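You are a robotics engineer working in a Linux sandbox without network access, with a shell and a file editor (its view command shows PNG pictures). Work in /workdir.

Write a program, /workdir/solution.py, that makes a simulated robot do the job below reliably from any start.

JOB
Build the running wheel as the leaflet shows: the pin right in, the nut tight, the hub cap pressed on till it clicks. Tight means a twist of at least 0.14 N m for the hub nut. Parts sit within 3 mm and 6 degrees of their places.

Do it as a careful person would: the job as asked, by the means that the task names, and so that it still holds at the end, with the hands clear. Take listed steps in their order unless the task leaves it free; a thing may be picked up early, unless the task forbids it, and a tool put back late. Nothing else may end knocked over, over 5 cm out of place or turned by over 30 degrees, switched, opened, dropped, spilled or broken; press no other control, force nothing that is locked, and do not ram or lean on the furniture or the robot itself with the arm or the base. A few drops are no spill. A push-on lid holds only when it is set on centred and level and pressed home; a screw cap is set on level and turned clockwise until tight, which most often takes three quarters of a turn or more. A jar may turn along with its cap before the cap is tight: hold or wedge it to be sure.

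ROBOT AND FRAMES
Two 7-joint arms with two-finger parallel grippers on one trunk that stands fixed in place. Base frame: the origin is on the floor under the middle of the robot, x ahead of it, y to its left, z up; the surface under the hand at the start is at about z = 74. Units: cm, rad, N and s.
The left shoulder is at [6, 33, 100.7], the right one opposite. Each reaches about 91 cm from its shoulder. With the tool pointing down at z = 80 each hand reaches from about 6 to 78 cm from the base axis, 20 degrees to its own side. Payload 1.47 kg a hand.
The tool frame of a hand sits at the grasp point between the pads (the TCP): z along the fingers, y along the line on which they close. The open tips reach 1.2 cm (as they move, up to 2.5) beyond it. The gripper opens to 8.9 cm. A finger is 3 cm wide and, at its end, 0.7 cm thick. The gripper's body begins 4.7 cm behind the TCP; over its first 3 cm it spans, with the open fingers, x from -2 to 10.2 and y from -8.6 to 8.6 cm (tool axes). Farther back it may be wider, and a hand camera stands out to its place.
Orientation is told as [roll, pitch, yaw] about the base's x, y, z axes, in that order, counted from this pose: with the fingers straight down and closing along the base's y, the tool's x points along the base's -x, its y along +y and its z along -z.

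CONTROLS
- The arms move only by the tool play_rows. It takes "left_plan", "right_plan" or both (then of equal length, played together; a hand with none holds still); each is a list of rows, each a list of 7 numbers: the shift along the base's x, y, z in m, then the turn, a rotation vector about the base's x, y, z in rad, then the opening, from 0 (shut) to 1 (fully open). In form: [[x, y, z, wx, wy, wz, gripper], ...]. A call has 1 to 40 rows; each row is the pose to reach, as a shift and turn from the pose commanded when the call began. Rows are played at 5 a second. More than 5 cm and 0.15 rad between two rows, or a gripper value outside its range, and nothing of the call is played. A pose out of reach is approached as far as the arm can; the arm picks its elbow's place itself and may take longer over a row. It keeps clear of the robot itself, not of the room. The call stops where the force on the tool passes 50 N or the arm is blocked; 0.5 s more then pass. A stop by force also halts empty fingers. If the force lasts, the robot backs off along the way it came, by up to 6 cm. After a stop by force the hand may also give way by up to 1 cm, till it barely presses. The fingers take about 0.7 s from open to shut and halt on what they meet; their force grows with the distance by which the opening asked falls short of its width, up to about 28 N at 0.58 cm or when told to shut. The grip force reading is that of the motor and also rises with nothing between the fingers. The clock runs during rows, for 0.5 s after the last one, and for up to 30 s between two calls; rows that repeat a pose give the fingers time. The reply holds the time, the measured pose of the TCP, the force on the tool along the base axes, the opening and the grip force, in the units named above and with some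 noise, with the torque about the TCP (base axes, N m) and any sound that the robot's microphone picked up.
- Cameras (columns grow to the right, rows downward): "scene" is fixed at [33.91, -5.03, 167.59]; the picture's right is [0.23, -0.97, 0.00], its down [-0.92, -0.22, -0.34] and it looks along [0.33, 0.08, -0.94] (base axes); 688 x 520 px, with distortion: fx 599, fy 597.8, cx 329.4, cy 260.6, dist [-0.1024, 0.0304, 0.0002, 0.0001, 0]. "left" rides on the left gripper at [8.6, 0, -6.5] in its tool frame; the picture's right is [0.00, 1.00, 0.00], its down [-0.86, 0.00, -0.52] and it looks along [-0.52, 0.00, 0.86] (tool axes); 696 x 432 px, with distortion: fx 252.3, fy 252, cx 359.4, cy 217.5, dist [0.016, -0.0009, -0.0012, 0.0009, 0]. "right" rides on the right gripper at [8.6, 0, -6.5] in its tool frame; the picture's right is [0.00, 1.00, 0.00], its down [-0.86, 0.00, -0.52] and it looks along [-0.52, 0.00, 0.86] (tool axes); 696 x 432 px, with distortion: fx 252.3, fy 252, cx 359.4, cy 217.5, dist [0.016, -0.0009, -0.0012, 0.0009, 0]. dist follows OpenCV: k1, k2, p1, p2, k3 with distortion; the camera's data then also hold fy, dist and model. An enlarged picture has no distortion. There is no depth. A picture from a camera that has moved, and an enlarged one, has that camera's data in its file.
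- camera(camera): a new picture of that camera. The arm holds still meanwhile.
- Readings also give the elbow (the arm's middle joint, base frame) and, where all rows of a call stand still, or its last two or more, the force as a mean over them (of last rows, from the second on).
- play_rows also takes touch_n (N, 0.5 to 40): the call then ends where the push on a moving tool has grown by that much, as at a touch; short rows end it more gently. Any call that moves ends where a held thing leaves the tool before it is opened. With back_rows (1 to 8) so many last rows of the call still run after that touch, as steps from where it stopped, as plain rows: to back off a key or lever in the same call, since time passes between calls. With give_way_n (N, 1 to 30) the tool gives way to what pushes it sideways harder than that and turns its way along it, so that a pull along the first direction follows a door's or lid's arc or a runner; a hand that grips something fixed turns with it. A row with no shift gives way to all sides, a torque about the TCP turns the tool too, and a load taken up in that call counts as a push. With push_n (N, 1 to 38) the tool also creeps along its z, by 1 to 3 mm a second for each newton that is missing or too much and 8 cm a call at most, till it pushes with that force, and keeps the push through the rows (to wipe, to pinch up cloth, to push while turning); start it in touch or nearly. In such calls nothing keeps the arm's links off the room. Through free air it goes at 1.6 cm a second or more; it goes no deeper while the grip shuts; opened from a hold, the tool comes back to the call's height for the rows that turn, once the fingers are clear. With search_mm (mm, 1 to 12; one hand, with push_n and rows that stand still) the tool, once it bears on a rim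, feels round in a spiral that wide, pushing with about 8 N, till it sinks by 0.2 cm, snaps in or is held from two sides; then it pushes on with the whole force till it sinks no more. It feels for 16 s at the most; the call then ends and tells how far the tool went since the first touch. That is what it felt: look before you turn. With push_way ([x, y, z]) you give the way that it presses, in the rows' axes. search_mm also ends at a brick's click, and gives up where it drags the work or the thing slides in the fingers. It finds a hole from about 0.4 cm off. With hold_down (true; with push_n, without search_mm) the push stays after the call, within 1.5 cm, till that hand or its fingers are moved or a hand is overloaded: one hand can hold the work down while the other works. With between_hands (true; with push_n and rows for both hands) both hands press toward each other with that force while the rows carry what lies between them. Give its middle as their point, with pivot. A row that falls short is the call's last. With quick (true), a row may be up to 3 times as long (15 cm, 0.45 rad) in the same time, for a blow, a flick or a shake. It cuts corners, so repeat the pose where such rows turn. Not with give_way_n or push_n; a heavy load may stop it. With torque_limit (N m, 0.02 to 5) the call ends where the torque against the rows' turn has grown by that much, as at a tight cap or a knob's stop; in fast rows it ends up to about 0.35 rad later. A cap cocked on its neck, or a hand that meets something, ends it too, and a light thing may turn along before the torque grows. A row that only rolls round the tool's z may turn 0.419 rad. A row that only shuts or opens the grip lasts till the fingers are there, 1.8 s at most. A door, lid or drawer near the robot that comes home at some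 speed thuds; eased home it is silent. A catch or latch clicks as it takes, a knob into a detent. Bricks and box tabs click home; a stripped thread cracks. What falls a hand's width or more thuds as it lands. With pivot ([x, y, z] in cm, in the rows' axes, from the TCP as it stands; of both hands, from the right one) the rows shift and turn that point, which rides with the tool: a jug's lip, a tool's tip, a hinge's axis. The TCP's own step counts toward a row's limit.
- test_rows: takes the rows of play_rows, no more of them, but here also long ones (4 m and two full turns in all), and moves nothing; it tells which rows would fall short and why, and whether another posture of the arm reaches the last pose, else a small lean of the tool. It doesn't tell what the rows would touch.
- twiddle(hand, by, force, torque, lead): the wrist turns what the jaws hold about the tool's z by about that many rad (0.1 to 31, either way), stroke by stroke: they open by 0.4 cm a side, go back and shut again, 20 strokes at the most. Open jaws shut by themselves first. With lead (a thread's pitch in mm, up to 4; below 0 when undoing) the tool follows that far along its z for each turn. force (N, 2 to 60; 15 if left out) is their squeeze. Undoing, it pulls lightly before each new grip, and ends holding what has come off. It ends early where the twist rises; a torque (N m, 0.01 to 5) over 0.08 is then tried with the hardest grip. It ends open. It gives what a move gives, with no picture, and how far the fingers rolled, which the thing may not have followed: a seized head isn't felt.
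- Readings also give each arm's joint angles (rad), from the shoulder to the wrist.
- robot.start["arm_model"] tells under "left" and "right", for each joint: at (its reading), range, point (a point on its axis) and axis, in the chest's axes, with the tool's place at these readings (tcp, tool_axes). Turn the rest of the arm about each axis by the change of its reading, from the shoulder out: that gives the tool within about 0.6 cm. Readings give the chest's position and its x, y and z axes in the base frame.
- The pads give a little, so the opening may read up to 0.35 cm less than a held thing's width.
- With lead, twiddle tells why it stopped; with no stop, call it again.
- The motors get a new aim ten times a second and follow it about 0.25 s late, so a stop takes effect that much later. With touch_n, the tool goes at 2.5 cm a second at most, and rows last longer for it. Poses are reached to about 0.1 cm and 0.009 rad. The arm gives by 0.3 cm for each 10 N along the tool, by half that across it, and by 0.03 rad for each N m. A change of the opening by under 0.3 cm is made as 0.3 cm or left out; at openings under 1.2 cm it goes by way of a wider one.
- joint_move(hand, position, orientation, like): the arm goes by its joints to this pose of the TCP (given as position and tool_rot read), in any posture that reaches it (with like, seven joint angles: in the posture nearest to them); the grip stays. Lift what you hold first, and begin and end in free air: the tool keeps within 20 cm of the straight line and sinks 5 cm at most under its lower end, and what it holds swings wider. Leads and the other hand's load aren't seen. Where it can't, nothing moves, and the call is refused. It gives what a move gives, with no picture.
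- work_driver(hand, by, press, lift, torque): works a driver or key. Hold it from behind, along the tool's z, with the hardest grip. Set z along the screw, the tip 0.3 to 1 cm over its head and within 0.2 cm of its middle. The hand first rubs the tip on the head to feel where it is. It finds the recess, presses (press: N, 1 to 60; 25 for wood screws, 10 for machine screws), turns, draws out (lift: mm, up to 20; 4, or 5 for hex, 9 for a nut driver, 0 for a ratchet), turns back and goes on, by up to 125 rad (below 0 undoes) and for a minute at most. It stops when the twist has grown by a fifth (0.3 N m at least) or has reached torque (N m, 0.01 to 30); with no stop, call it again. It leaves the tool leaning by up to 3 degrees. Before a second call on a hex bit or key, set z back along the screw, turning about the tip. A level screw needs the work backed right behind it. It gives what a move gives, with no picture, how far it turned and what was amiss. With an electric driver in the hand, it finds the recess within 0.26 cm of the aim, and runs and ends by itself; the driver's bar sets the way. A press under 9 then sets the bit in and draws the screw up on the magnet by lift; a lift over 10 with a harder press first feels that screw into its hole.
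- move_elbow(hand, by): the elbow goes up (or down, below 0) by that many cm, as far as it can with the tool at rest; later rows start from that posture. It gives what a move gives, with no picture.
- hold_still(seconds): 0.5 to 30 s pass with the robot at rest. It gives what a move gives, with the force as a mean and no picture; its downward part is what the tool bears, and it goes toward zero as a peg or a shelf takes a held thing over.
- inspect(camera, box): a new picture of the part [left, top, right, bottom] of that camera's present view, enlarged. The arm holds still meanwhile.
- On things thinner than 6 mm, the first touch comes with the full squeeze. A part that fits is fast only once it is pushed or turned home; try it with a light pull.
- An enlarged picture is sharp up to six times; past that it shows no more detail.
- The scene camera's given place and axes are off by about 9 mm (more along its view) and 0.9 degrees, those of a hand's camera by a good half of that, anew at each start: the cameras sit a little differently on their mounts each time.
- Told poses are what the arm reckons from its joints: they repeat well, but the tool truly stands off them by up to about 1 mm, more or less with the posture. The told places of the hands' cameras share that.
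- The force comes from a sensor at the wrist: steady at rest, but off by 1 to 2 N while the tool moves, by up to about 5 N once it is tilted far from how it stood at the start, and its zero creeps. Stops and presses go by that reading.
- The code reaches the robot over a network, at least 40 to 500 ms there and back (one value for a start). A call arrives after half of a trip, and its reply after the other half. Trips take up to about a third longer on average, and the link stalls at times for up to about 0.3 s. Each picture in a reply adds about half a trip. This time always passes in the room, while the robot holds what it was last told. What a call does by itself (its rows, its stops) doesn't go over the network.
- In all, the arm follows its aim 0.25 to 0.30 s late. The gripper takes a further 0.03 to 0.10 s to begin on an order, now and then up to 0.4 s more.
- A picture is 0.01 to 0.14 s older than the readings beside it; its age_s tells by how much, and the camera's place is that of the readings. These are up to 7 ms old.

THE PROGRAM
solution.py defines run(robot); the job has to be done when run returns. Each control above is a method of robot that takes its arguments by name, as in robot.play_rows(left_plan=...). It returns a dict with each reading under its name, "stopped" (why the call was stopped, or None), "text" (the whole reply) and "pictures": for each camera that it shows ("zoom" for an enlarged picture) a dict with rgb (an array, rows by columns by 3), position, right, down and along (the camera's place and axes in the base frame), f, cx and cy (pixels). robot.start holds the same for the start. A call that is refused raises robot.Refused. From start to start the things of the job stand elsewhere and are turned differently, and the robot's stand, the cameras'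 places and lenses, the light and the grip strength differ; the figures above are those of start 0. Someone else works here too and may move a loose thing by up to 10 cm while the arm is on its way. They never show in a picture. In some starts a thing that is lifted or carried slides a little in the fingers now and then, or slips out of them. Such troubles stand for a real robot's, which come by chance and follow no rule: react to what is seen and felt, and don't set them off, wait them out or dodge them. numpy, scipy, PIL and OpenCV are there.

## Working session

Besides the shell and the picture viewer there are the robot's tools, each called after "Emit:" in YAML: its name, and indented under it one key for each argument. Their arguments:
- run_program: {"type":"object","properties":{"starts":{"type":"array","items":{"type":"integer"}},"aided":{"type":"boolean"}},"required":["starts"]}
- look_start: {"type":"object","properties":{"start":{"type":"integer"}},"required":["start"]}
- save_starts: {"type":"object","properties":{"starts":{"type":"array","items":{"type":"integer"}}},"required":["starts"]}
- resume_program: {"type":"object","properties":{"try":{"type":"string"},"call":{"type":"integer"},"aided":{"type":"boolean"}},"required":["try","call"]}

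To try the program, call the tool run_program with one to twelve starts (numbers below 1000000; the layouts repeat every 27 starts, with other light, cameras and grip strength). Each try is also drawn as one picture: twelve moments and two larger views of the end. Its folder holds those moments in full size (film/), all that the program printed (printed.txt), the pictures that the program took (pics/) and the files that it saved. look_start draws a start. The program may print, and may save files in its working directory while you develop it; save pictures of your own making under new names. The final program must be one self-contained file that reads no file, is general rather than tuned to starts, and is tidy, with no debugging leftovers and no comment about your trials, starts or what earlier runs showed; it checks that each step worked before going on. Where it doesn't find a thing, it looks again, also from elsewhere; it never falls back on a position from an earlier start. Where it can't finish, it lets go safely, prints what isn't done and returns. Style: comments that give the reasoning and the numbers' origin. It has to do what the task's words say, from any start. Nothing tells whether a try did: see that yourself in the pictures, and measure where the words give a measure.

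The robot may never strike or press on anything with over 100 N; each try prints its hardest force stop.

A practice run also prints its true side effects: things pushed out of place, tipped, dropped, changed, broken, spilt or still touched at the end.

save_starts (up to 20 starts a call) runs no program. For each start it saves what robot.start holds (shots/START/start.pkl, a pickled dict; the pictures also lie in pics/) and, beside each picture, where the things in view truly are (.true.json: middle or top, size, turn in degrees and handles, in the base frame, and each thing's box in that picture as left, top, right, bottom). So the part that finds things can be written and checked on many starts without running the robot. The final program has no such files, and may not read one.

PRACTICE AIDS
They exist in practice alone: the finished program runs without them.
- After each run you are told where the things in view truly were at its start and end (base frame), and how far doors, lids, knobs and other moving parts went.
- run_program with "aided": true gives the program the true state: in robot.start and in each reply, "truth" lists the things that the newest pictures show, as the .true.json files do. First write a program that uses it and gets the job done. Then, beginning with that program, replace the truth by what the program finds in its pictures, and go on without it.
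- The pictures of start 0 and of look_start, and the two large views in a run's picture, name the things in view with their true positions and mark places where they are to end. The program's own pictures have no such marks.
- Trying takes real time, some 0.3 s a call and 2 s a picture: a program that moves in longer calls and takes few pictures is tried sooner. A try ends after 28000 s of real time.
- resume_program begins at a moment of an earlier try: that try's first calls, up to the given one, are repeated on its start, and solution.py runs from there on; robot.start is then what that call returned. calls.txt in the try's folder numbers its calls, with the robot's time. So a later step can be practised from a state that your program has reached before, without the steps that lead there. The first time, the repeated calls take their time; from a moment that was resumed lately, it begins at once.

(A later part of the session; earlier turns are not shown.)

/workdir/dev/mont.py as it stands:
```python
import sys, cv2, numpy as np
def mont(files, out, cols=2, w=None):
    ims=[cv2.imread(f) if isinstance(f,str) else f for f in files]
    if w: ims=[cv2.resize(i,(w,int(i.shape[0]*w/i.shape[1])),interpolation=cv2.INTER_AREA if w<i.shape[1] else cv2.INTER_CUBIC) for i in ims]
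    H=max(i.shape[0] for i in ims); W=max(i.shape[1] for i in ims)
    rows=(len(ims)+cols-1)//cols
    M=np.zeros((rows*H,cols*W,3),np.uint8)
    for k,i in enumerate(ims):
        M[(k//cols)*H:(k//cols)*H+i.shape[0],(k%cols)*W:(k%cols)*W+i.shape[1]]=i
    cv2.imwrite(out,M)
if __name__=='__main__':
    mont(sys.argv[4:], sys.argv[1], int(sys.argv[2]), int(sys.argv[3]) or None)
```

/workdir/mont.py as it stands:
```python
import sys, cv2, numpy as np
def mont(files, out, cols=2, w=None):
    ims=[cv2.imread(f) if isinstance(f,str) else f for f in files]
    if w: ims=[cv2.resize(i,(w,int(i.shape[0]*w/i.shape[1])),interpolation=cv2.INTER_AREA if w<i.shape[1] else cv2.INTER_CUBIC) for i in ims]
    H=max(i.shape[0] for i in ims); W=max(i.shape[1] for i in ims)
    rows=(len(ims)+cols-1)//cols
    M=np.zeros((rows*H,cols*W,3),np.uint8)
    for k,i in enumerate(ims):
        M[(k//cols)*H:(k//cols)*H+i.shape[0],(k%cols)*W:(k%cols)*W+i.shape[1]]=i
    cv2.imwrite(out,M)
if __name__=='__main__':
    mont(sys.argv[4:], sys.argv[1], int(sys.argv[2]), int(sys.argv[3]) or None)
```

```bash
cd /workdir; cat src/35_bench*
```

```text
# ---------------------------------------------------------------- the bench: what lies where, and moving among it

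SIGHT = turn(Y, -20) @ Z    # the line of sight in the tool frame: that far off its z, the fingers are out of the picture


def clearance(points, obstacles):
    return min(obstacle.distance(points).min() for obstacle in obstacles)


class Bench:
    """The two arms, and what they have seen of the table."""

    def __init__(self, robot):
        self.robot = robot
        self.right, self.left = Arm(robot, "right"), Arm(robot, "left")
        self.board = None
        self.fixed = [TABLE]
        self.things = []        # what lies loose, each where it was last seen
        self.stand = None       # the frame of foot and upright, once they are joined
        self.joined = []        # what has been put together, told in that frame
        self.holding = False    # whether the left hand steadies the upright

    def obstacles(self, arm, *but):
        other = self.left if arm is self.right else self.right
        return ([thing for thing in self.fixed + self.things if thing not in but] + self.built()
                + [other.hand()] + ([] if other.load is None else [other.held()]))

    def built(self):
        return [part.carried(self.stand.p, self.stand.R) for part in self.joined]

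    def neighbours(self, thing):
        """What may hide some of a loose thing."""
        return [other for other in self.things + self.built() if other is not thing and other.distance(thing.p) < 10]

    def lying(self, name):
        return [thing for thing in self.things if thing.name == name]

    def update(self, old, new=None):
        self.things = [thing for thing in self.things if thing is not old] + [new] * (new is not None)
        return new

    def rest_pose(self, arm):
        """High over the near part of the table, out of the other arm's way."""
        return np.array([42.0, -20, 103] if arm is self.right else [40.0, 42, 103]), FAR

    def go(self, arm, p, R):
        """Through free air to a pose, by the joints. The way is checked for hand and load, and if it is
        tight it is bent upward, or led by way of the arm's rest pose."""
        p, obstacles, skin = np.array(p, float), self.obstacles(arm), arm.skin()

        def room(q):
            place, axes = arm.forward(q)[:2]
            return clearance(place + skin @ axes.T, obstacles)

        goal = (p, R, arm.posture(p, R))
        if goal[2] is None:
            raise Trouble("the %s arm does not reach %s" % (arm.side, np.round(p)))
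        margin = min(2.0, room(arm.q) - 0.1, room(goal[2]) - 0.1)
        up, over, rest = [(*pose, arm.posture(*pose)) for pose in (
            (arm.p + 8 * Z - 4 * X, arm.R), (p + 8 * Z - 4 * X, R), self.rest_pose(arm))]
        for stops in [], [up], [over], [up, over], [rest], [up, rest], [rest, over], [up, rest, over]:
            joints = [arm.q] + [stop[2] for stop in stops + [goal]]
            if any(q is None for q in joints) or not all(
                    room(q) > margin for a, b in zip(joints, joints[1:])
                    for q in np.linspace(a, b, 3 + int(14 * np.abs(b - a).max()))[1:]):
                continue
            dbg('go', arm.side, p, len(stops), margin)  #DBG
            try:
                for stop in stops + [goal]:
                    reply = arm.joints_to(*stop)
                    if reply["stopped"]:
                        raise Trouble("the %s arm was stopped on its way: %s" % (arm.side, reply["stopped"]))
                return
            except self.robot.Refused:
                dbg('refused', sys.exc_info()[1])  #DBG
                continue
        raise Trouble("no free way for the %s arm to %s" % (arm.side, np.round(p)))

    def park(self, arm):
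        if norm(arm.p - self.rest_pose(arm)[0]) > 1:
            self.go(arm, *self.rest_pose(arm))

    def let_go(self):
        if self.holding:
            self.holding = False
            self.left.jaws(6, 2)
            self.left.move(self.left.p + 6 * Z)
            self.left.move(self.left.p + [-2, 6, 4])
            self.park(self.left)

    def use(self, arm):
        """Make way for an arm: the other one goes to rest, unless it is steadying the upright."""
        if arm is self.left:
            self.park(self.right)
            self.let_go()
        elif not self.holding:
            self.park(self.left)

    def nearer(self, point):
        """The arm for a place: the right one, which does the fitting, as far out as it reaches with ease."""
        right, left = (norm((point - arm.points[0])[:2]) for arm in (self.right, self.left))
        return self.right if right < max(72, left) else self.left

    def peer(self, arm, point, size, distance, turns, but=None):
        """A picture of a point, `size` cm high there, with the first of these tool axes that is free and in
        reach and has a clear view."""
        obstacles, screens = self.obstacles(arm), self.obstacles(arm, but)
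        for R in turns:
            way = R @ SIGHT
            p, sight = point - distance * way - R @ arm.camera_at, point - np.arange(size / 2, distance, 0.5)[:, None] * way
            if (clearance(p + arm.skin() @ R.T, obstacles) > 2.5 and clearance(sight, screens) > 0.7
                    and arm.posture(p, R) is not None):
                try:
                    self.go(arm, p, R)
                except Trouble:
                    continue
                return arm.zoom(point, size)
        raise Trouble("the %s arm finds no place from which to see %s" % (arm.side, np.round(point)))

    def look(self, arm, point, size, distance, lean=30, unlike=None, but=None):
        """Peer down at the table, with the tool leaning by about `lean`, or else so as to see the point
        some 30 degrees from the view `unlike`."""
        def cost(R):
            forward, sideways = np.degrees(np.arcsin(R[:, 2] @ outward[:, :2]))
            miss = forward - lean if unlike is None else angle(R @ SIGHT, point - unlike.C) - 32
            return abs(miss) + 0.4 * abs(sideways) + 0.3 * angle(R @ SIGHT, -Z)

        self.use(arm)
        outward = turn(Z, heading(point - arm.points[0]))
        turns = [outward @ turn(Y, -forward) @ turn(X, sideways) @ FAR
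                 for forward in range(0, 51, 10) for sideways in (0, -15, 15, -30, 30)]
        return self.peer(arm, point, size, distance, sorted(turns, key=cost), but)

    # Finding things.

    def overview(self, arm, lean=20):
        """The near and the far half of the table on this arm's side, each 32 by 51 cm."""
        y = -16 if arm is self.right else 26
        return [self.look(arm, np.array([x, y, TABLE_Z + 4]), 30, 33, lean) for x in (47, 72)]

    def scene_views(self):
        """The fixed camera's picture in enlarged quarters; it places things to a centimetre or two."""
        views, (rows, columns) = [], self.robot.start["pictures"]["scene"]["rgb"].shape[:2]
        for left, top in itertools.product((0, 0.45), repeat=2):
            box = np.array([left, top, left + 0.55, top + 0.55]) * [columns, rows, columns, rows]
            picture = self.robot.inspect(camera="scene", box=[int(b) for b in box])["pictures"]["zoom"]
            views.append(View(picture, np.array(picture["position"]),
                              np.stack([picture["right"], picture["down"], picture["along"]], 1)))
        return views

    def sightings(self, views, shape):
        """Rough poses of a part in these views, likeliest first, leaving out what is known to be something else."""
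        big = PATCH[shape.name][0] > 20
        seen = [patch for group in ([views] if big else [[view] for view in views]) for patch in patches(group, shape.name)]
        taken, found = self.fixed[3:] + self.things + self.built(), []
        for _, p, way in sorted(seen, key=lambda patch: patch[0]):
            if big or clearance(p + Tube(0.5, (0, 3)).skin(0.3), taken + found) > 0:
                found.append(rough_pose(shape, p, way))
        return found

    def survey(self):
        """Calibrate both cameras, find the board, and note roughly where each part lies."""
        for arm, y in (self.right, -10), (self.left, 25):
            # The arms begin with their elbows out, close to the wall; this posture has them upright.
            for x in 45, 40, 50:
                p = np.array([x, y, 100.0])
                arm.joints_to(p, DOWN, arm.posture(p, DOWN))
                if arm.opening < OPEN - 0.1:
                    arm.jaws(OPEN)
                if arm.calibrate():
                    break
            else:
                raise Trouble("the %s camera does not show its own fingers clearly" % arm.side)
        for lean in 20, 35, 10:
            views = self.overview(self.left, lean) + self.overview(self.right, lean)
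            for _, p, way in patches(views, "board"):
                guess = BOARD.at(p, frame(way * np.sign(way[1]), Z))
                board, share = guess.fit(views, [1, 1, 0, 0, 0, 2], reaches=(16, 9, 5, 3))
                dbg('board', board.p, board.R[:, 0], share)  #DBG
                if share > 0.2:
                    self.board = board
                    self.fixed += [board] + [thing.carried(board.p, board.R) for thing in [FIXTURES] + KEEP_OUT]
                    for shape in DRUM, FOOT, UPRIGHT, PIN, NUT, WASHER, WASHER, BEARING, BEARING, CAP, SPACER:
                        self.things += self.sightings(views, shape)[:1]
                    dbg_things(self.things)  #DBG
                    return self.true_up(self.right)
        raise Trouble("the work board was not found")

    def true_up(self, arm):
        """The fingers pin the camera down only near themselves; it may still be turned by half a degree about
        them. That shows as a small part seeming to shift while the camera comes straight toward it."""
        for guess in self.lying("washer") + self.lying("bearing"):
            views = [self.look(arm, guess.p, 7, distance, 20, but=guess) for distance in (42, 17)]
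            thing, share = guess.fit(views[1:], [1, 1, 1, 0, 0, 0], sweep=[1.2, 1.2, 0])
            thing = self.settled(thing)
            (far, share), (near, share2) = (thing.fit([view], [1, 1, 0, 0, 0, 0], sweep=[0.6, 0.6, 0]) for view in views)
            lever = views[1].C - views[0].C
            spin = np.cross(lever, near.p - far.p) / (lever @ lever)
            dbg('true_up', far.p, near.p, share, share2, np.degrees(spin @ arm.R))  #DBG
            if min(share, share2) > 0.7 and norm(spin) < 0.035 and norm(lever) < 28:
                change, tips = rotation(spin @ arm.R), 0.8 * Z
                arm.camera_at, arm.camera_axes = tips + change @ (arm.camera_at - tips), change @ arm.camera_axes
                return

    def examine(self, arm, guess):
        """Look closely at a thing from two sides and fit its pose. None if it is not there."""
        middle, size, distance = close_up(guess)
        views, rays = [], []
        for _ in range(2):
            views.append(self.look(arm, middle, size, distance, unlike=views[0] if views else None, but=guess))
            near = [p for _, p, _ in patches(views[-1:], guess.name) if size < 20 and norm((p - middle)[:2]) < 3]
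            if near:
                middle = min(near, key=lambda p: norm(p - middle))
                rays.append((views[-1].C, unit(middle - views[-1].C)))
        middle = crossing(rays) if len(rays) == 2 else middle
        thing, share = fit_loose(guess, middle, views, self.neighbours(guess))
        dbg_found('examine', thing, share)  #DBG
        return self.settled(thing) if share > SURE else None

    def settled(self, thing):
        """A thing that stands or lies level rests on one of a few surfaces, whose heights are known better
        than two pictures tell them."""
        if thing.R[2, 2] < 0 and thing.name in ("washer", "spacer", "bearing", "nut"):     # alike at both ends
            thing = thing.at(thing.p, thing.R @ turn(X, 180))
        axis = thing.R[:, 2]
        level = min(Z, -Z, across(axis, Z) + 1e-9 * X, key=lambda way: angle(axis, way))
        if thing.name == "pin" or angle(axis, level) > 7:
            return thing
        thing = thing.at(thing.p, swing(axis, level) @ thing.R)
        on_peg = self.fixed[2].distance(thing.p) < 0.6 and thing.name in ("washer", "bearing")
        surfaces = TABLE_Z + np.array([0, BOARD_TOP, BOARD_TOP + (PEG_SHOULDER if on_peg else 1)])
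        gap = min(surfaces - thing.skin()[:, 2].min(), key=abs)
        return thing.at(thing.p + Z * gap * (abs(gap) < 0.4))

    def find(self, shape, arm=None):
        """A part's exact pose. If it is no longer where it was, the search widens."""
        def searches():
            for guess in self.lying(shape.name)[:1]:
                yield [guess]
                yield self.sightings([self.look(self.nearer(guess.p), guess.p, 30, 33, 20)], shape)
            for lean in 20, 40:
                yield self.sightings(self.overview(self.right, lean), shape)
                yield self.sightings(self.overview(self.left, lean), shape)
                self.park(self.left)
                yield self.sightings(self.scene_views(), shape)

        for guesses in searches():
            for guess in guesses[:3]:
                self.update(guess, guess)
                try:
                    thing = self.examine(arm or self.nearer(guess.p), guess)
                except Trouble:
                    dbg('examine failed', sys.exc_info()[1])  #DBG
                    thing = None
                if self.update(guess, thing):
                    return thing
        raise Trouble("the %s was not found" % shape.name)
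```

```bash
cd /workdir; cat src/40_handle*
```

```text
# ---------------------------------------------------------------- picking up and putting down

# A grip: what it costs, the tool's axes, the point between the pads, how far the fingertips reach past
# that point, and the width there.
Grip = collections.namedtuple("Grip", "cost R point depth width")


def off_centre(yaw):
    """The cost of a heading: nothing where the wrist is in the middle of its range."""
    return abs((yaw + 160) % 360 - 180) / 10


def squared(load):
    """A load, in the tool frame, once the pads have centred it and turned it square to themselves."""
    square = frame(Y, load.R[:, 2] * [1, 0, 1])
    return load.at(load.p * [1, 0, 1], square @ turn(Z, 180 * (load.R[1, 1] < 0)))


def fitting_grips(thing):
    """Grips from which a part can go straight to its place."""
    if thing.name == "upright":
        # 3 cm below the axle, leaning 10 degrees so that the hand's body clears the axle's tip.
        yield Grip(0, thing.R @ turn(Y, -10) @ LEVEL, thing.point(0, 0, 9.4), 0.15, 3.6)
    elif thing.name == "pin":
        # By the head, leaning back over it: at the socket the hand then keeps clear of upright and left hand.
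        axis = thing.R[:, 2]
        level = frame(np.cross(axis, Z), -across(Z, axis))
        for lean, along, depth in itertools.product((26, 22), (0.3, 0, -0.3), (0.4, 0.25, 0.1, 0)):
            yield Grip(26 - lean - 10 * along - 40 * depth, level @ turn(Y, -lean),
                       thing.p - along * axis, depth, 1.6)
    elif angle(thing.R[:, 2], Z) < 30:
        # Along the axis, as deep as may be, but short of the face that a nut, cap or drum is to seat with.
        height, width, deepest = {"washer": (0, 2.57, 0.5), "spacer": (0, 1.59, 0.5), "bearing": (0, 2.18, 0.6),
                                  "nut": (0, 2.9, 0.5), "cap": (0, 1.78, 0.4), "drum": (1, 3.34, 0.45)}[thing.name]
        for yaw, depth in itertools.product(range(-180, 180, 10), np.arange(deepest, 0.05, -0.13)):
            yield Grip(off_centre(yaw) + 60 * (deepest - depth), frame(-turn(Z, yaw) @ Y, -thing.R[:, 2]),
                       thing.point(0, 0, height), depth, width)


def moving_grips(thing):
    """Grips good enough to move a small part to a better place, standing it up on the way if need be."""
    if thing.name == "pin":
        axis = thing.R[:, 2]
        for side, along, lean in itertools.product((1, -1), (2.8, 3.6, 4.4, 5.2, 0), (0, 15)):
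            for depth in (0.3, 0.2) if along else (0.5, 0.3):
                yaw = heading(side * axis)
                yield Grip(off_centre(yaw) + lean + 3 * abs(along - 2) - 40 * depth, leaning(yaw, lean),
                           thing.p - along * axis, depth, 0.6 if along else 1.6)
        return
    top, width = thing.R[:, 2], 2 * thing.solids[0].radii[0]
    tipped = 7 < angle(top, Z) < 173
    for yaw in (heading(top), heading(-top)) if tipped else range(-180, 180, 15):
        for lean, aside, depth in itertools.product(range(-30, 46, 5 if tipped else 10), (0, 0.7), (0.55, 0.42, 0.3, 0.12)):
            R = leaning(yaw, lean)
            # A leaning finger reaches deeper if the part is held near its lower corner.
            point = thing.p + np.sign(lean) * aside * R[:, 0]
            yield Grip(off_centre(yaw) + 0.3 * abs(lean) + 1.5 * righting(top @ R)[1] + 8 * aside - 60 * depth,
                       R, point, depth, width)


def righting(top):
    """The lean at which a part, with its top end this way in the tool frame, stands most nearly upright,
    and by how many degrees it still misses. The camera and the hand's box limit the lean near the table."""
    wanted = (np.degrees(np.arctan2(top[0], -top[2])) + 167) % 360 - 167
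    lean = float(np.clip(wanted, -25, 50))
    return lean, angle(leaning(0, lean) @ top, Z)


class Hands(Bench):
    def plan_grip(self, arm, thing, grips):
        """The cheapest grip that is free and in reach, as the tool's pose, the opening to come in with and
        the part's width; or None. Close quarters cost extra, since they leave less room for error."""
        obstacles = [other for other in self.obstacles(arm, thing) if other.distance(thing.p) < 30]
        options = [(grip.cost + extra, k, grip, gap, margin) for k, grip in enumerate(grips)
                   for extra, gap, margin in ((0, 1.4, 0.35), (25, 0.7, 0.12))]
        reached = {}
        for _, _, grip, gap, margin in sorted(options):
            p = grip.point + (grip.depth - fingertips(grip.width)) * grip.R[:, 2]
            skin = np.concatenate([arm.skin(grip.width), arm.skin(grip.width + gap)])
            skin = (skin + margin * np.sign(skin) * [1, 1, 0]) @ grip.R.T
            key, back = grip.R.round(3).tobytes(), 7 * grip.R[:, 2]
            if reached.get(key, True) and all(clearance(p - k * back + skin, obstacles) > 0.06 for k in (0, 0.2, 0.5)):
                reached[key] = all(arm.posture(place, grip.R) is not None for place in (p, p - back))
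                if reached[key]:
                    dbg('grip', thing.name, 'z', grip.R[:, 2], 'y', grip.R[:, 1], 'depth', grip.depth, 'gap', gap)  #DBG
                    return p, grip.R, grip.width + gap, grip.width
        return None

    def take(self, arm, thing, plan):
        """Grip a thing and lift it. It is looked at once more from just above: that takes out the arm's own
        error in this posture, and shows whether it still lies there."""
        p, R, opening, width = plan
        self.use(arm)
        arm.jaws(opening)
        self.go(arm, p - 7 * R[:, 2], R)
        middle, size, _ = close_up(thing)
        view = arm.zoom(middle, 0.8 * size)
        others = [arm.fingers()] + self.neighbours(thing)
        seen, share = thing.fit([view], [0.4, 0.4, 0.02, 0, 0, 1.5], others, sweep=[0.5, 0.5, 0])
        dbg_found('above', seen, share)  #DBG
        if share < THERE:
            raise Trouble("the %s is not where it was" % thing.name)
        change = seen.R @ thing.R.T
        p, R = seen.p + change @ (p - thing.p), change @ R
        self.update(thing, seen)
        arm.move(p - 3.5 * R[:, 2], R)
        if arm.settle(p, R, 0.06, step=1, touch_n=8)["stopped"] and norm(arm.p - p) > 0.25:
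            arm.move(p - 7 * R[:, 2], R)
            raise Trouble("the fingers met something on the way to the %s" % thing.name)
        arm.jaws(0, 2)
        if not -0.45 < arm.opening - width < 0.2:
            arm.jaws(opening)
            arm.move(p - 7 * R[:, 2], R)
            raise Trouble("the fingers did not close on the %s" % thing.name)
        self.update(seen)
        arm.load = squared(seen.within(arm.p, arm.R))
        arm.shift(1.5 * Z, 0.5)
        arm.shift(6.5 * Z, 2)
        self.check_load(arm)

    def check_load(self, arm, view=None):
        """See how the load sits in the fingers now. The pads fix it across them; it may have slid along them
        or turned about the line between them."""
        if arm.opening < 0.2:
            self.lost(arm)
        held, pads = arm.held(), arm.p + (fingertips(arm.opening) - 0.5) * arm.R[:, 2]
        middle, size = {"upright": ((-2, 0, 7), 17), "pin": ((0, 0, -3), 9), "drum": ((0, 0, 1.6), 7)}.get(
            held.name, ((0, 0, 0), 4.5))
        view, fits = view or arm.zoom(held.point(*middle), size), []
        for slack, tilt in [(0.1, 0)] + [(0.5, tilt) for tilt in (0, 3, -3, 7, -7, 13, -13, 22, -22)]:
            seen, share = held.within(pads, np.eye(3)).carried(pads, turn(arm.R[:, 1], tilt)).fit(
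                [view], [slack, 0.03, slack, 0.3, 4, 0.3], [arm.fingers()], about=pads, axes=arm.R,
                sweep=[size / 4, 0, 0.8] if fits else None)
            fits.append((share + 0.06 * (not fits) - 0.003 * abs(tilt), seen))      # unmoved is likelier
            if fits[-1][0] > 0.86:
                break
        share, seen = max(fits, key=lambda fit: fit[0])
        dbg_load(arm, seen, share, len(fits))  #DBG
        if share < SURE:
            self.set_down(arm)
            raise Trouble("the %s sat badly in the fingers" % held.name)
        arm.load = seen.within(arm.p, arm.R)

    def lost(self, arm):
        """What has left the fingers is looked for first below them."""
        thing, arm.load = arm.held(), None
        place = close_up(thing)[0] * [1, 1, 0] + (TABLE_Z + PATCH[thing.name][2]) * Z
        self.things.insert(0, rough_pose(thing, place, unit(across(thing.R[:, 2], Z) + 1e-3 * X)))
        raise Trouble("the %s slipped out of the fingers" % thing.name)

    def free_spots(self, arm, radius):
        """Bare places on the table between the robot and the board, nearest to the right hand's work first."""
        edge = self.board.point(-14.5, 0, 0)
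        spots = [np.array([edge[0] - radius - gap, edge[1] + y, TABLE_Z])
                 for y in ((3, 6, 9, 12) if radius > 9 else (-14, -19, -9, -24, -4, 3)) for gap in (0.6, 3, 6)]
        return [spot for spot in spots
                if clearance(spot + Tube(radius + 0.3, (0.1, 4)).skin(0.5), self.things + self.fixed[1:] + self.built()) > 0]

    def set_down(self, arm):
        """Put the load down on a free spot: a round part as near upright as the hand can turn it, the pin level."""
        load = arm.load
        if load.name == "pin":
            lean = min(range(-30, 31), key=lambda lean: abs((leaning(0, lean) @ load.R)[2, 2] - 0.07))
        else:
            lean = righting(-load.R[:, 0] if load.name == "upright" else load.R[:, 2])[0]
        for spot, yaw in itertools.product(self.free_spots(arm, {"drum": 9.5, "upright": 8, "pin": 7.5}.get(load.name, 5)),
                                           (0, 40, -40, 90, -90, 140, -140, 180)):
            R = leaning(yaw, lean)
            skin = arm.skin() @ R.T
            p = spot - R @ close_up(load)[0] * [1, 1, 0] - Z * (skin[:, 2].min() - 0.05)
            if (clearance(p + skin, self.obstacles(arm, TABLE)) > (0.3 if load.name == "drum" else 0.8)
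                    and all(arm.posture(p + rise * Z, R) is not None for rise in (0, 7))):
                try:
                    self.go(arm, p + 7 * Z, R)
                except Trouble:
                    continue
                arm.move(p + 1.2 * Z, R)
                arm.move(p, R, step=0.25, touch_n=4)
                self.things.insert(0, arm.held())
                arm.load = None
                arm.jaws(arm.opening + 1.2, 4)
                arm.shift(7 * Z, 2)
                return
        raise Trouble("there is no free spot for the %s" % load.name)

    def relocate(self, thing):
        grips = list((fitting_grips if thing.name in ("drum", "upright") else moving_grips)(thing))
        first = self.nearer(thing.p)
        for arm in first, first, self.left if first is self.right else self.right:
            self.use(arm)
            plan = self.plan_grip(arm, thing, grips)
            if plan:
                self.take(arm, thing, plan)
                return self.set_down(arm)
            self.let_go()
        raise Trouble("neither hand can get at the %s" % thing.name)
```

```bash
cd /workdir; cat src/50_build* src/60_run* dev/e5.py dev/e6.py dev/dbg.py dev/lib.py
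```

```text
# ---------------------------------------------------------------- the leaflet's steps

ON_AXLE = turn(Y, -90)                      # axes of a round part on the axle, in the stand's frame
# The left hand's pose on the upright: set back so that the drum clears it, and leaning a little for reach.
STEADY_AT, STEADY_AXES = np.array([FACE + 2.0, 0, 15.1]), leaning(0, 4)
ROUND = [(1, 0), (-1, 0), (0, 1), (0, -1), (1, 1), (-1, -1), (1, -1), (-1, 1)]
HOME = {"washer": 0.2, "spacer": 0.6, "bearing": 0.35, "nut": 0.7, "cap": 0.8, "drum": 0}    # origin to leading face


class Builder(Hands):
    def aim(self, place, nominal):
        """The right tool's pose, near the axes `nominal`, that brings its load to the pose `place`."""
        load = self.right.load
        R = swing(nominal @ load.R[:, 2], place.R[:, 2]) @ nominal
        return place.p - R @ load.p, R

    def draw_back(self, way):
        self.right.shift(self.stand.R @ np.array(way, float), 2)

    def fetch(self, shape):
        """Get a part into the right hand, held as it has to be fitted. One that lies on its side, out of reach
        or hemmed in is first moved to a free spot."""
        for _ in range(6):
            if self.right.load is not None:
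                return
            thing = self.find(shape)
            plan = self.plan_grip(self.right, thing, fitting_grips(thing))
            if plan and self.stand and not self.holding:
                self.steady()
                plan = self.plan_grip(self.right, thing, fitting_grips(thing))
            if plan:
                self.take(self.right, thing, plan)
            else:
                self.relocate(thing)
        raise Trouble("the %s could not be brought into a pose to grip" % shape.name)

    # Steps 1 and 2.

    def sight_socket(self, foot):
        """With the upright hovering over the socket, the left camera sees both at once, so that its own
        errors drop out of the way from one to the other."""
        arm = self.right
        views = [self.peer(self.left, foot.point(0, 2.5, SOCKET_TOP + 0.8), 9, 28,
                           [leaning(yaw, lean) for yaw in yaws for lean in (60, 70)], foot)
                 for yaws in ((-90, -82), (-60, -68))]
        self.park(self.left)
        moved = []
        for thing, side, sweep in (arm.held(), 1.8, [1, 0.4, 1.2]), (foot, SOCKET_SIDE, [0.8, 0.8, 0.4]):
            expected = HOLE.at([0, side, PIN_HEIGHT], turn(X, -90)).carried(thing.p, thing.R)
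            hole, share = expected.fit(views, [0.6, 0.4, 0.4, 0, 0, 0], sweep=sweep, reaches=(6, 4, 3))
            dbg('hole', thing.name, hole.p, hole.p - expected.p, share)  #DBG
            if share < SURE:
                raise Trouble("the %s was not seen where it should be" % thing.name)
            moved.append(thing.at(thing.p + hole.p - expected.p))
        arm.load = moved[0].within(arm.p, arm.R)
        return self.update(foot, moved[1])

    def raise_upright(self):
        arm = self.right
        if arm.load is None:
            # What lies close behind the foot would be hard to get at once the upright stands.
            for thing in self.lying("spacer") + self.lying("nut") + self.lying("cap"):
                if any(foot.distance(thing.p) < 6 and thing.p[0] > foot.p[0] for foot in self.lying("foot")):
                    self.relocate(self.find(thing))
        foot = self.find(FOOT, self.left)
        self.fetch(UPRIGHT)
        R = foot.R @ arm.load.R.T
        self.go(arm, foot.point(0, 0, SOCKET_TOP + 5) - R @ arm.load.p, R)
        self.check_load(arm)
        R = foot.R @ arm.load.R.T
        arm.move(foot.point(0, 0, SOCKET_TOP + 1.5) - R @ arm.load.p, R, step=1.5, rest=2, touch_n=6)
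        foot = self.sight_socket(foot)
        R = foot.R @ arm.load.R.T
        # The upright's chamfers forgive about a millimetre; a miss lands on the socket's rim and is tried aside.
        for x, y in [(0, 0)] + ROUND:
            p = foot.point(0.13 * x, 0.13 * y, 0) - R @ arm.load.p
            arm.settle(p + (SOCKET_TOP + 0.5) * Z, R, step=0.5)
            arm.shift(-(SOCKET_TOP + 0.7) * Z, 0.3, touch_n=8)
            dbg('socket', x, y, arm.p - p, arm.force)  #DBG
            if arm.p[2] - p[2] < 0.5:
                break
            arm.move(p + (SOCKET_TOP + 1.2) * Z, R, step=0.5)
        else:
            raise Trouble("the upright did not go into the socket")
        # The foot is loose. If the left hand would not reach the upright, the stand is slid toward it.
        toward = unit((self.left.points[0] - foot.p) * [1, 1, 0])
        for distance in np.arange(0, 15, 0.5):
            if self.left.posture(foot.point(*STEADY_AT) + distance * toward + 2.5 * Z, foot.R @ STEADY_AXES) is not None:
                break
        if distance:
            arm.shift(0.25 * Z)
            arm.shift(distance * toward, 0.4, touch_n=15)
        dbg('slid', distance)  #DBG
        self.update(foot)
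        self.stand, self.joined = foot.at(arm.held().p * [1, 1, 0] + foot.p[2] * Z), [FOOT, UPRIGHT]
        arm.load = None
        arm.jaws(6, 3)
        self.draw_back([-12, 0, 1])

    # The left hand keeps the loose stand from sliding and tipping while parts are pushed on.

    def steady(self):
        if self.holding:
            return
        arm = self.left
        self.park(self.right)
        if arm.load is not None:
            self.set_down(arm)
        arm.jaws(6)
        self.go(arm, self.stand.point(*STEADY_AT) + [-3, 1, 7], self.stand.R @ STEADY_AXES)
        view = arm.zoom(self.stand.point(-1, 0, 11), 12)
        upright, share = UPRIGHT.at(self.stand.p, self.stand.R).fit(
            [view], [1, 1, 0.03, 0.5, 0.5, 2], [arm.hand()] + self.built()[:1] + self.built()[2:], sweep=[1.5, 1.5, 0])
        dbg_found('steady', upright, share)  #DBG
        if share > SURE:
            self.stand = upright
        p, R = self.stand.point(*STEADY_AT), turn(Z, heading(self.stand.R[:, 0])) @ STEADY_AXES
        arm.move(p + 2.5 * Z, R)
        arm.settle(p, R, 0.06, step=1, touch_n=10)
        arm.jaws(0, 2)
        self.holding = True
        if abs(arm.opening - 3.5) > 0.35:
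            self.let_go()
            raise Trouble("the left hand did not get hold of the upright")
        arm.play([arm.row()] * 8, push_n=15, push_way=[0, 0, -1], hold_down=True)
        dbg('held', arm.p - p, arm.force)  #DBG
        self.sight_stand()

    def sight_stand(self):
        """Foot and upright, from two sides with the right camera; this gives the axle's direction."""
        arm, views = self.right, []
        for offset in (-16, -9, 1), (-17, 2, -2):
            self.go(arm, self.stand.point(*offset) + (AXLE_HEIGHT + 1) * Z, self.stand.R @ LEVEL)
            views.append(arm.zoom(self.stand.point(-3, 0, 10), 13))
        others = [self.left.hand()] + self.built()[:1] + self.built()[2:]
        stand, share = UPRIGHT.at(self.stand.p, self.stand.R).fit(views, [1, 1, 0.2, 1, 2, 3], others, sweep=[1, 1, 0])
        dbg_found('stand', stand, share); dbg('   ', np.degrees(rotvec(stand.R)))  #DBG
        if share < SURE:
            raise Trouble("the upright is not where it was put")
        self.stand = stand

    # Step 3.

    def insert_pin(self):
        arm = self.right
        self.fetch(PIN)
        self.steady()
        foot = FOOT.at(self.stand.p * [1, 1, 0] + (TABLE_Z + BOARD_TOP + 1) * Z, leaning(heading(self.stand.R[:, 0]), 0) @ FAR)
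        home = PIN.at([0, -SOCKET_SIDE - 1, PIN_HEIGHT], turn(X, 90))

        def pose(out):
            """The tool's pose with the pin that far from home."""
            return self.aim(home.at(home.p - out * Y).carried(foot.p, foot.R), foot.R @ leaning(-90, -26))

        # The hole is seen once over the pin's head, and once beside its tip.
        self.go(arm, pose(8.5)[0] + 8.5 * Z, pose(8.5)[1])
        views = [arm.zoom(foot.point(0, -SOCKET_SIDE, PIN_HEIGHT), 5)]
        for attempt in range(3):
            arm.move(pose(7.6)[0] - 0.2 * Z, pose(7.6)[1], step=1.5, touch_n=8)
            views.append(arm.zoom(foot.point(0, -SOCKET_SIDE - 3, PIN_HEIGHT), 7))
            self.check_load(arm, views[-1])
            expected = HOLE.at([0, -SOCKET_SIDE, PIN_HEIGHT], turn(X, 90)).carried(foot.p, foot.R)
            hole, share = expected.fit(views[-1 if attempt else 0:], [0.5, 0.1 if attempt else 0.4, 0.2, 0, 0, 0],
                                       [arm.held()], sweep=[0.8, 0.5 * (not attempt), 0.4], reaches=(6, 4, 3))
            dbg('hole', hole.p, hole.p - expected.p, share)  #DBG
            if share < THERE:
                raise Trouble("the pin's hole was not seen")
            foot = foot.at(foot.p + hole.p - expected.p)
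            arm.settle(*pose(6.6), step=0.5)
            arm.shift(6.0 * foot.R[:, 1], 0.3, touch_n=6)
            out = (home.carried(foot.p, foot.R).p - arm.held().p) @ foot.R[:, 1]
            dbg('pin out', out, arm.force)  #DBG
            if out < 1.4:
                break
        else:
            arm.move(*pose(9), step=0.5)
            raise Trouble("the pin did not go into its hole")
        # The fingers stand out past the head, so the last bit is pushed with their shut tips.
        arm.load, R = None, arm.R
        self.joined.append(home)
        arm.jaws(2.8, 2)
        corner = foot.point(0, -SOCKET_SIDE - 2, PIN_HEIGHT + 0.2) - R @ [-1.45, 0, fingertips(0)]
        arm.move(corner - (out + 0.8) * foot.R[:, 1], R, step=1)
        arm.jaws(0, 2)
        arm.shift((out + 1.3) * foot.R[:, 1], 0.2, touch_n=10)
        dbg('pin pushed', arm.p - corner, arm.force)  #DBG
        arm.shift(-3 * foot.R[:, 1] + Z, 1)
        arm.jaws(5)
        pin, share = home.carried(foot.p, foot.R).fit([arm.zoom(foot.point(*home.p), 6)], [0.05, 1, 0.03, 0, 0, 0],
                                                      [foot, arm.fingers()], axes=foot.R, sweep=[0, 1.5, 0])
        dbg('pin seen', pin.within(foot.p, foot.R).p - home.p, share)  #DBG
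        arm.shift(-3 * foot.R[:, 1] + 8 * Z)

    # Steps 4 to 11.

    def seat(self, shape):
        """Where a part belongs on the axle, in the stand's frame: against the parts that are on it already."""
        x = FACE
        for part in self.joined[3:]:
            x -= 0 if part.name == "drum" else 2 * HOME[part.name]
            x -= 0.8 * (part.name == "drum")        # the web between the drum's two bearing pockets
        return shape.at([x - HOME[shape.name] + 0.4 * (shape.name == "drum"), 0, AXLE_HEIGHT], ON_AXLE)

    def before_tip(self, gap):
        """The tool's pose with the load's leading face that far before the axle's tip."""
        load = self.right.load
        place = load.at([AXLE_TIP - gap - HOME[load.name], 0, AXLE_HEIGHT], ON_AXLE)
        return self.aim(place.carried(self.stand.p, self.stand.R), self.stand.R @ LEVEL)

    def sight_tip(self, views):
        arm = self.right
        others = [arm.fingers()] + ([arm.held()] if arm.load else []) + self.built()[3:]
        end, share = AXLE_END.at(self.stand.p, self.stand.R).fit(views, [0.2, 0.3, 0.3, 0, 0, 0], others,
                                                                 sweep=[0, 0.5, 0.5], reaches=(8, 5, 3))
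        dbg('tip', end.p - self.stand.p, share, end.point(AXLE_TIP, 0, AXLE_HEIGHT))  #DBG
        if share < SURE:
            raise Trouble("the axle's tip was not seen")
        self.stand = self.stand.at(end.p)

    def line_up(self):
        """Bring the load before the axle's tip. The tip is seen end on from further back, and then together
        with the load, so that what error there is in the camera's place is the same for both."""
        arm = self.right
        p, R = self.before_tip(7)
        self.go(arm, p - 3 * Z, R)
        views = [arm.zoom(self.stand.point(AXLE_TIP + 0.5, 0, AXLE_HEIGHT), 5)]
        arm.move(*self.before_tip(1.3), step=2)
        views.append(arm.zoom(self.stand.point(AXLE_TIP - 0.8, 0, AXLE_HEIGHT), 5))
        self.check_load(arm, views[1])
        self.sight_tip(views)
        arm.settle(*self.before_tip(0.4), step=0.5)

    def depth(self):
        """How far the load's leading face is past the axle's tip."""
        load = self.right.held().within(self.stand.p, self.stand.R)
        return load.p[0] + HOME[load.name] - AXLE_TIP

    def slide_on(self, shape):
        arm = self.right
        self.fetch(shape)
        self.steady()
        seat = self.seat(shape)
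        for attempt in range(3):
            self.line_up()
            along = self.stand.R[:, 0]
            arm.shift(1.6 * along, 0.2, touch_n=4)
            dbg('entered', self.depth(), arm.force)  #DBG
            if self.depth() > 0.9:
                break
            arm.shift(-2 * along, 0.5)
        else:
            raise Trouble("the %s did not go on the axle" % shape.name)
        arm.shift((seat.p[0] + HOME[shape.name] - AXLE_TIP - self.depth() - 0.8) * along, 0.4, touch_n=10)
        dbg('slid', self.depth(), arm.force)  #DBG
        self.push_home(seat)

    def push_home(self, seat):
        """Let go of a part that hangs on the axle, and push it to its seat with the fingertips astride the axle."""
        arm, along = self.right, self.stand.R[:, 0]
        rear = self.right.held().within(self.stand.p, self.stand.R).p[0] - HOME[seat.name]
        arm.load = None
        self.joined.append(seat)
        arm.jaws(arm.opening + 0.9, 2)

        def tips_at(x):
            return self.stand.point(x - fingertips(1.15), 0, AXLE_HEIGHT), self.stand.R @ LEVEL

        arm.move(*tips_at(rear - 0.5), step=0.6)
        arm.jaws(1.15, 2)
        goal = seat.p[0] - HOME[seat.name]
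        arm.shift((goal - rear + 1.1) * along, 0.2, touch_n=5)
        dbg('home', (arm.p - tips_at(goal)[0]) @ along, arm.force)  #DBG
        arm.move(*tips_at(AXLE_TIP - 1.5), step=1)
        arm.jaws(4.5)
        view = arm.zoom(self.stand.point(*seat.p), 6)
        seen, share = seat.carried(self.stand.p, self.stand.R).fit(
            [view], [0.5, 0.04, 0.04, 0, 2, 2], [arm.fingers()] + self.built()[:-1], axes=self.stand.R, sweep=[1, 0, 0])
        dbg('seen', seen.within(self.stand.p, self.stand.R).p - seat.p, share)  #DBG
        self.draw_back([-7, 0, 0])

    def recover(self):
        """After a failed step: draw the hands back into free air, and note what has left the fingers."""
        for arm in [self.right] + [self.left] * (not self.holding):
            if clearance(arm.p + arm.skin() @ arm.R.T, self.obstacles(arm)) < 2:
                arm.shift(-6 * arm.R[:, 2] if arm.load is None or arm.R[2, 2] > -0.1 else 6 * Z, 1, touch_n=15)
            if arm.load is not None and arm.opening < 0.2:
                with contextlib.suppress(Trouble):
                    self.lost(arm)
        if self.left.load is not None:
            self.set_down(self.left)

    def attempt(self, step):
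        for _ in range(5):
            try:
                return step()
            except (Trouble, self.robot.Refused) as trouble:
                dbg('TROUBLE', trouble)  #DBG
                last = trouble
                with contextlib.suppress(Trouble, self.robot.Refused):
                    self.recover()
        raise Trouble(last)
def tr(b,*names):
    r=b.robot.camera(camera='scene')
    for t in r['truth']:
        if any(n in t['name'] for n in names): dbg('   T',t['name'],t.get('centre'),t.get('yaw'),t.get('tilt'))
def save(b,name):
    st={k:v for k,v in b.__dict__.items() if k not in('robot','right','left')}
    def enc(o):
        if isinstance(o,Thing): return ('T',o.name,o.p,o.R)
        if isinstance(o,list): return [enc(x) for x in o]
        return o
    pickle.dump(dict(n=b.robot.n,st={k:enc(v) for k,v in st.items()},arms={a.side:{k:enc(v) for k,v in a.__dict__.items() if k in('camera_at','camera_axes','grip','load')} for a in (b.left,b.right)},start={k:b.robot.start[k] for k in('arm_model','pictures','chest axes','chest position')}),open(name+'.pkl','wb')); dbg('SAVED',name)
def restore(robot,path):
    S=pickle.load(open(path,'rb')); shapes={t.name:t for t in [WASHER,SPACER,BEARING,NUT,CAP,PIN,DRUM,UPRIGHT,FOOT,TABLE,BOARD,FIXTURES]+KEEP_OUT}
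    def dec(o):
        if isinstance(o,tuple) and o[0]=='T': return shapes[o[1]].at(o[2],o[3])
        if isinstance(o,list): return [dec(x) for x in o]
        return o
    robot.start.update(S['start']); b=Builder(Counted(robot,S['n']))
    b.__dict__.update({k:dec(v) for k,v in S['st'].items()}); b.fixed[0]=TABLE
    for a in (b.left,b.right): a.__dict__.update({k:dec(v) for k,v in S['arms'][a.side].items()})
    return b
def run(robot):
    t0=time.time(); b=Builder(Counted(robot))
    try:
        b.survey(); save(b,'s0')
        b.attempt(b.raise_upright); tr(b,'upright','foot'); save(b,'s1')
        b.attempt(b.insert_pin); tr(b,'upright','foot','pin'); save(b,'s2')
        for s in WASHER,SPACER,BEARING: b.attempt(lambda:b.slide_on(s)); tr(b,'upright',s.name); save(b,'s_'+s.name)
    except Exception: dbg(traceback.format_exc()); print('EXC')
    dbg('wall',time.time()-t0)


# ---- dev hooks
import pickle, os, sys, time, traceback, warnings
warnings.filterwarnings('ignore')
np.set_printoptions(precision=2, suppress=True, linewidth=200)
DBG=dict(n=0,on=True,truth=None,calls=0,log=None,views=[])
def dbg(*a):
    s=' '.join(('%.2f'%x if isinstance(x,float) else str(x)) for x in a)
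    if DBG.get('echo'): print(s)
    else:
        with open('log.txt','a') as f: f.write('[%s] %s\n'%(DBG.get('rob') and DBG['rob'].n,s))
def dbg_reply(arm,r):
    if r.get('truth'): DBG['truth']=r['truth']
    if DBG.get('rob') is None: return
    t=[l for l in r['text'].split('\n') if not l.startswith(('left_','right_','chest','time','left joints','right joints','stops so'))]
    with open('moves.txt','a') as f: f.write('[%d] %.1f %s p%s z%s y%s op %.2f F%s T%s q%s el%s %s\n'%(DBG['rob'].n,r['time'],arm.side[0],arm.p,arm.R[:,2],arm.R[:,1],arm.opening,arm.force,arm.torque,arm.q,r[arm.side+'_elbow'],' | '.join(t)))
def dbg_view(arm,v):
    if DBG.get('rob') is None: return
    v.n=DBG['rob'].n
    pickle.dump(dict(side=arm.side,p=arm.p,R=arm.R,op=arm.opening,C=v.C,Rc=v.R,f=v.f,c=v.c,dist=v.dist,gain=arm.gain),open('v%03d.pkl'%v.n,'wb'))
def dbg_draw(parts,gamma=.7):
    ims={}
    for view,image,E in parts:
        if view not in ims: ims[view]=np.ascontiguousarray((255*np.clip(view.rgb[...,::-1]/255,0,1)**gamma).astype(np.uint8))
        for u in view.pixel(E[:,0]): cv2.circle(ims[view],tuple(np.round(np.clip(u,-9999,9999)*8).astype(int)),9,(255,0,255),-1,cv2.LINE_AA,3)
    return ims
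def dbg_fit(views,edges,pose,share):
    parts=[(v,None,edges(v,*pose)) for v in views]
    DBG['last']=parts
    if DBG.get('rob') is None: return
    for v,im in dbg_draw(parts).items():
        n=getattr(v,'n',0)
        if share>=DBG.setdefault('best',{}).get(n,-1):
            DBG['best'][n]=share
            cv2.putText(im,'%d %.2f'%(n,share),(5,22),0,.7,(0,255,255),2); cv2.imwrite('f%03d.jpg'%n,im)
class Counted:
    def __init__(s,robot,n=0): s._r=robot; s.n=n; s.start=robot.start; s.Refused=robot.Refused; DBG['rob']=s
    def __getattr__(s,k):
        f=getattr(s._r,k)
        def g(**kw):
            s.n+=1; r=f(**kw)
            if r.get('truth'): DBG['truth']=r['truth']
            return r
        return g
def truth(name): return [t for t in DBG['truth'] if t['name']==name]
def load_view(d,n):
    import glob
    m=pickle.load(open('%s/v%03d.pkl'%(d,n),'rb')); k=sorted(glob.glob(d+'/v*.pkl'),key=lambda s:int(s.split('/v')[-1][:-4])); ps=sorted(glob.glob(d+'/pics/*_zoom.png'),key=lambda s:int(s.split('/')[-1].split('_')[0])); f=ps[k.index('%s/v%03d.pkl'%(d,n))-len(k)]
    v=View(dict(rgb=cv2.imread(f)[...,::-1],f=m['f'][0],fy=m['f'][1],cx=m['c'][0],cy=m['c'][1],dist=m['dist']),m['C'],m['Rc'],m['gain']); v.m=m; v.n=n
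    return v
def dbg_mask(name,mask): DBG['mask']=mask
def true_pose_err(th):
    T=[t for t in (DBG['truth'] or []) if th.name in t['name'].split()[-1]]
    if not T: return ''
    c={'pin':(0,0,-3.1),'foot':(-4,0,1.2),'upright':(-3.2,0,7.3),'drum':(0,0,3.1)}.get(th.name,(0,0,0)); c=th.point(*c)
    t=min(T,key=lambda t:norm(c-t['centre'])); return 'err %s (true tilt %s yaw %s)'%(c-t['centre'],t.get('tilt'),t.get('yaw'))
def dbg_found(what,th,share):
    a=th.R[:,2]; dbg(what,th.name,th.p,'tilt %.1f yaw %.1f'%(angle(a,Z),np.degrees(np.arctan2(*((a if angle(a,Z)>10 else th.R[:,0])[1::-1])))),'share',share,true_pose_err(th))
def dbg_things(ts): dbg('survey',' '.join('%s(%.0f,%.0f)'%(t.name,*t.p[:2]) for t in ts))
def dbg_load(arm,seen,share,n):
    a=seen.within(arm.p,arm.R); dbg('load',a.name,a.p,'moved',a.p-arm.load.p,'turned',np.degrees(rotvec(a.R@arm.load.R.T)),'share',share,'op',arm.opening,'n',n)
import glob as _g
exec(''.join(open(f).read() for f in sorted(_g.glob('/workdir/src/*.py')))+open('/workdir/dev/dbg.py').read())
DBG['echo']=True
from mont import mont
class Fake(Arm):
    def __init__(s,vs,side): s.vs=list(vs); s.side=side; s.camera_at,s.camera_axes=CAMERA_AT,CAMERA_AXES
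    def enlarge(s,box): return s.vs.pop(0)
def dataset(st):
    d='runs/020_start%d'%st; arms={}; DBG['echo']=False
    for side,ns in (('right',(4,5)),('left',(7,8))):
        arms[side]=a=Fake([load_view(d,n) for n in ns],side); a.calibrate()
    DBG['echo']=True
    meta,T=pickle.load(open(d+'/meta.pkl','rb')); out=[]
    for n,name,t in meta:
        v=load_view(d,n); v.C,v.R=arms[v.m['side']].eye(v.m['p'],v.m['R']); out.append((v,name,t))
    return out,T
exec(open('/workdir/dev/e5.py').read())
def offline(path):
    class Rb: Refused=KeyError
    r=Rb(); r.start=pickle.load(open('/workdir/shots/0/start.pkl','rb')); b=restore(r,path); DBG['rob']=None
    for a in b.left,b.right: put(a,*b.rest_pose(a)); a.opening=a.grip
    return b
def put(a,p,R): a.p,a.R=np.array(p,float),R; a.q=a.posture(a.p,R)
```

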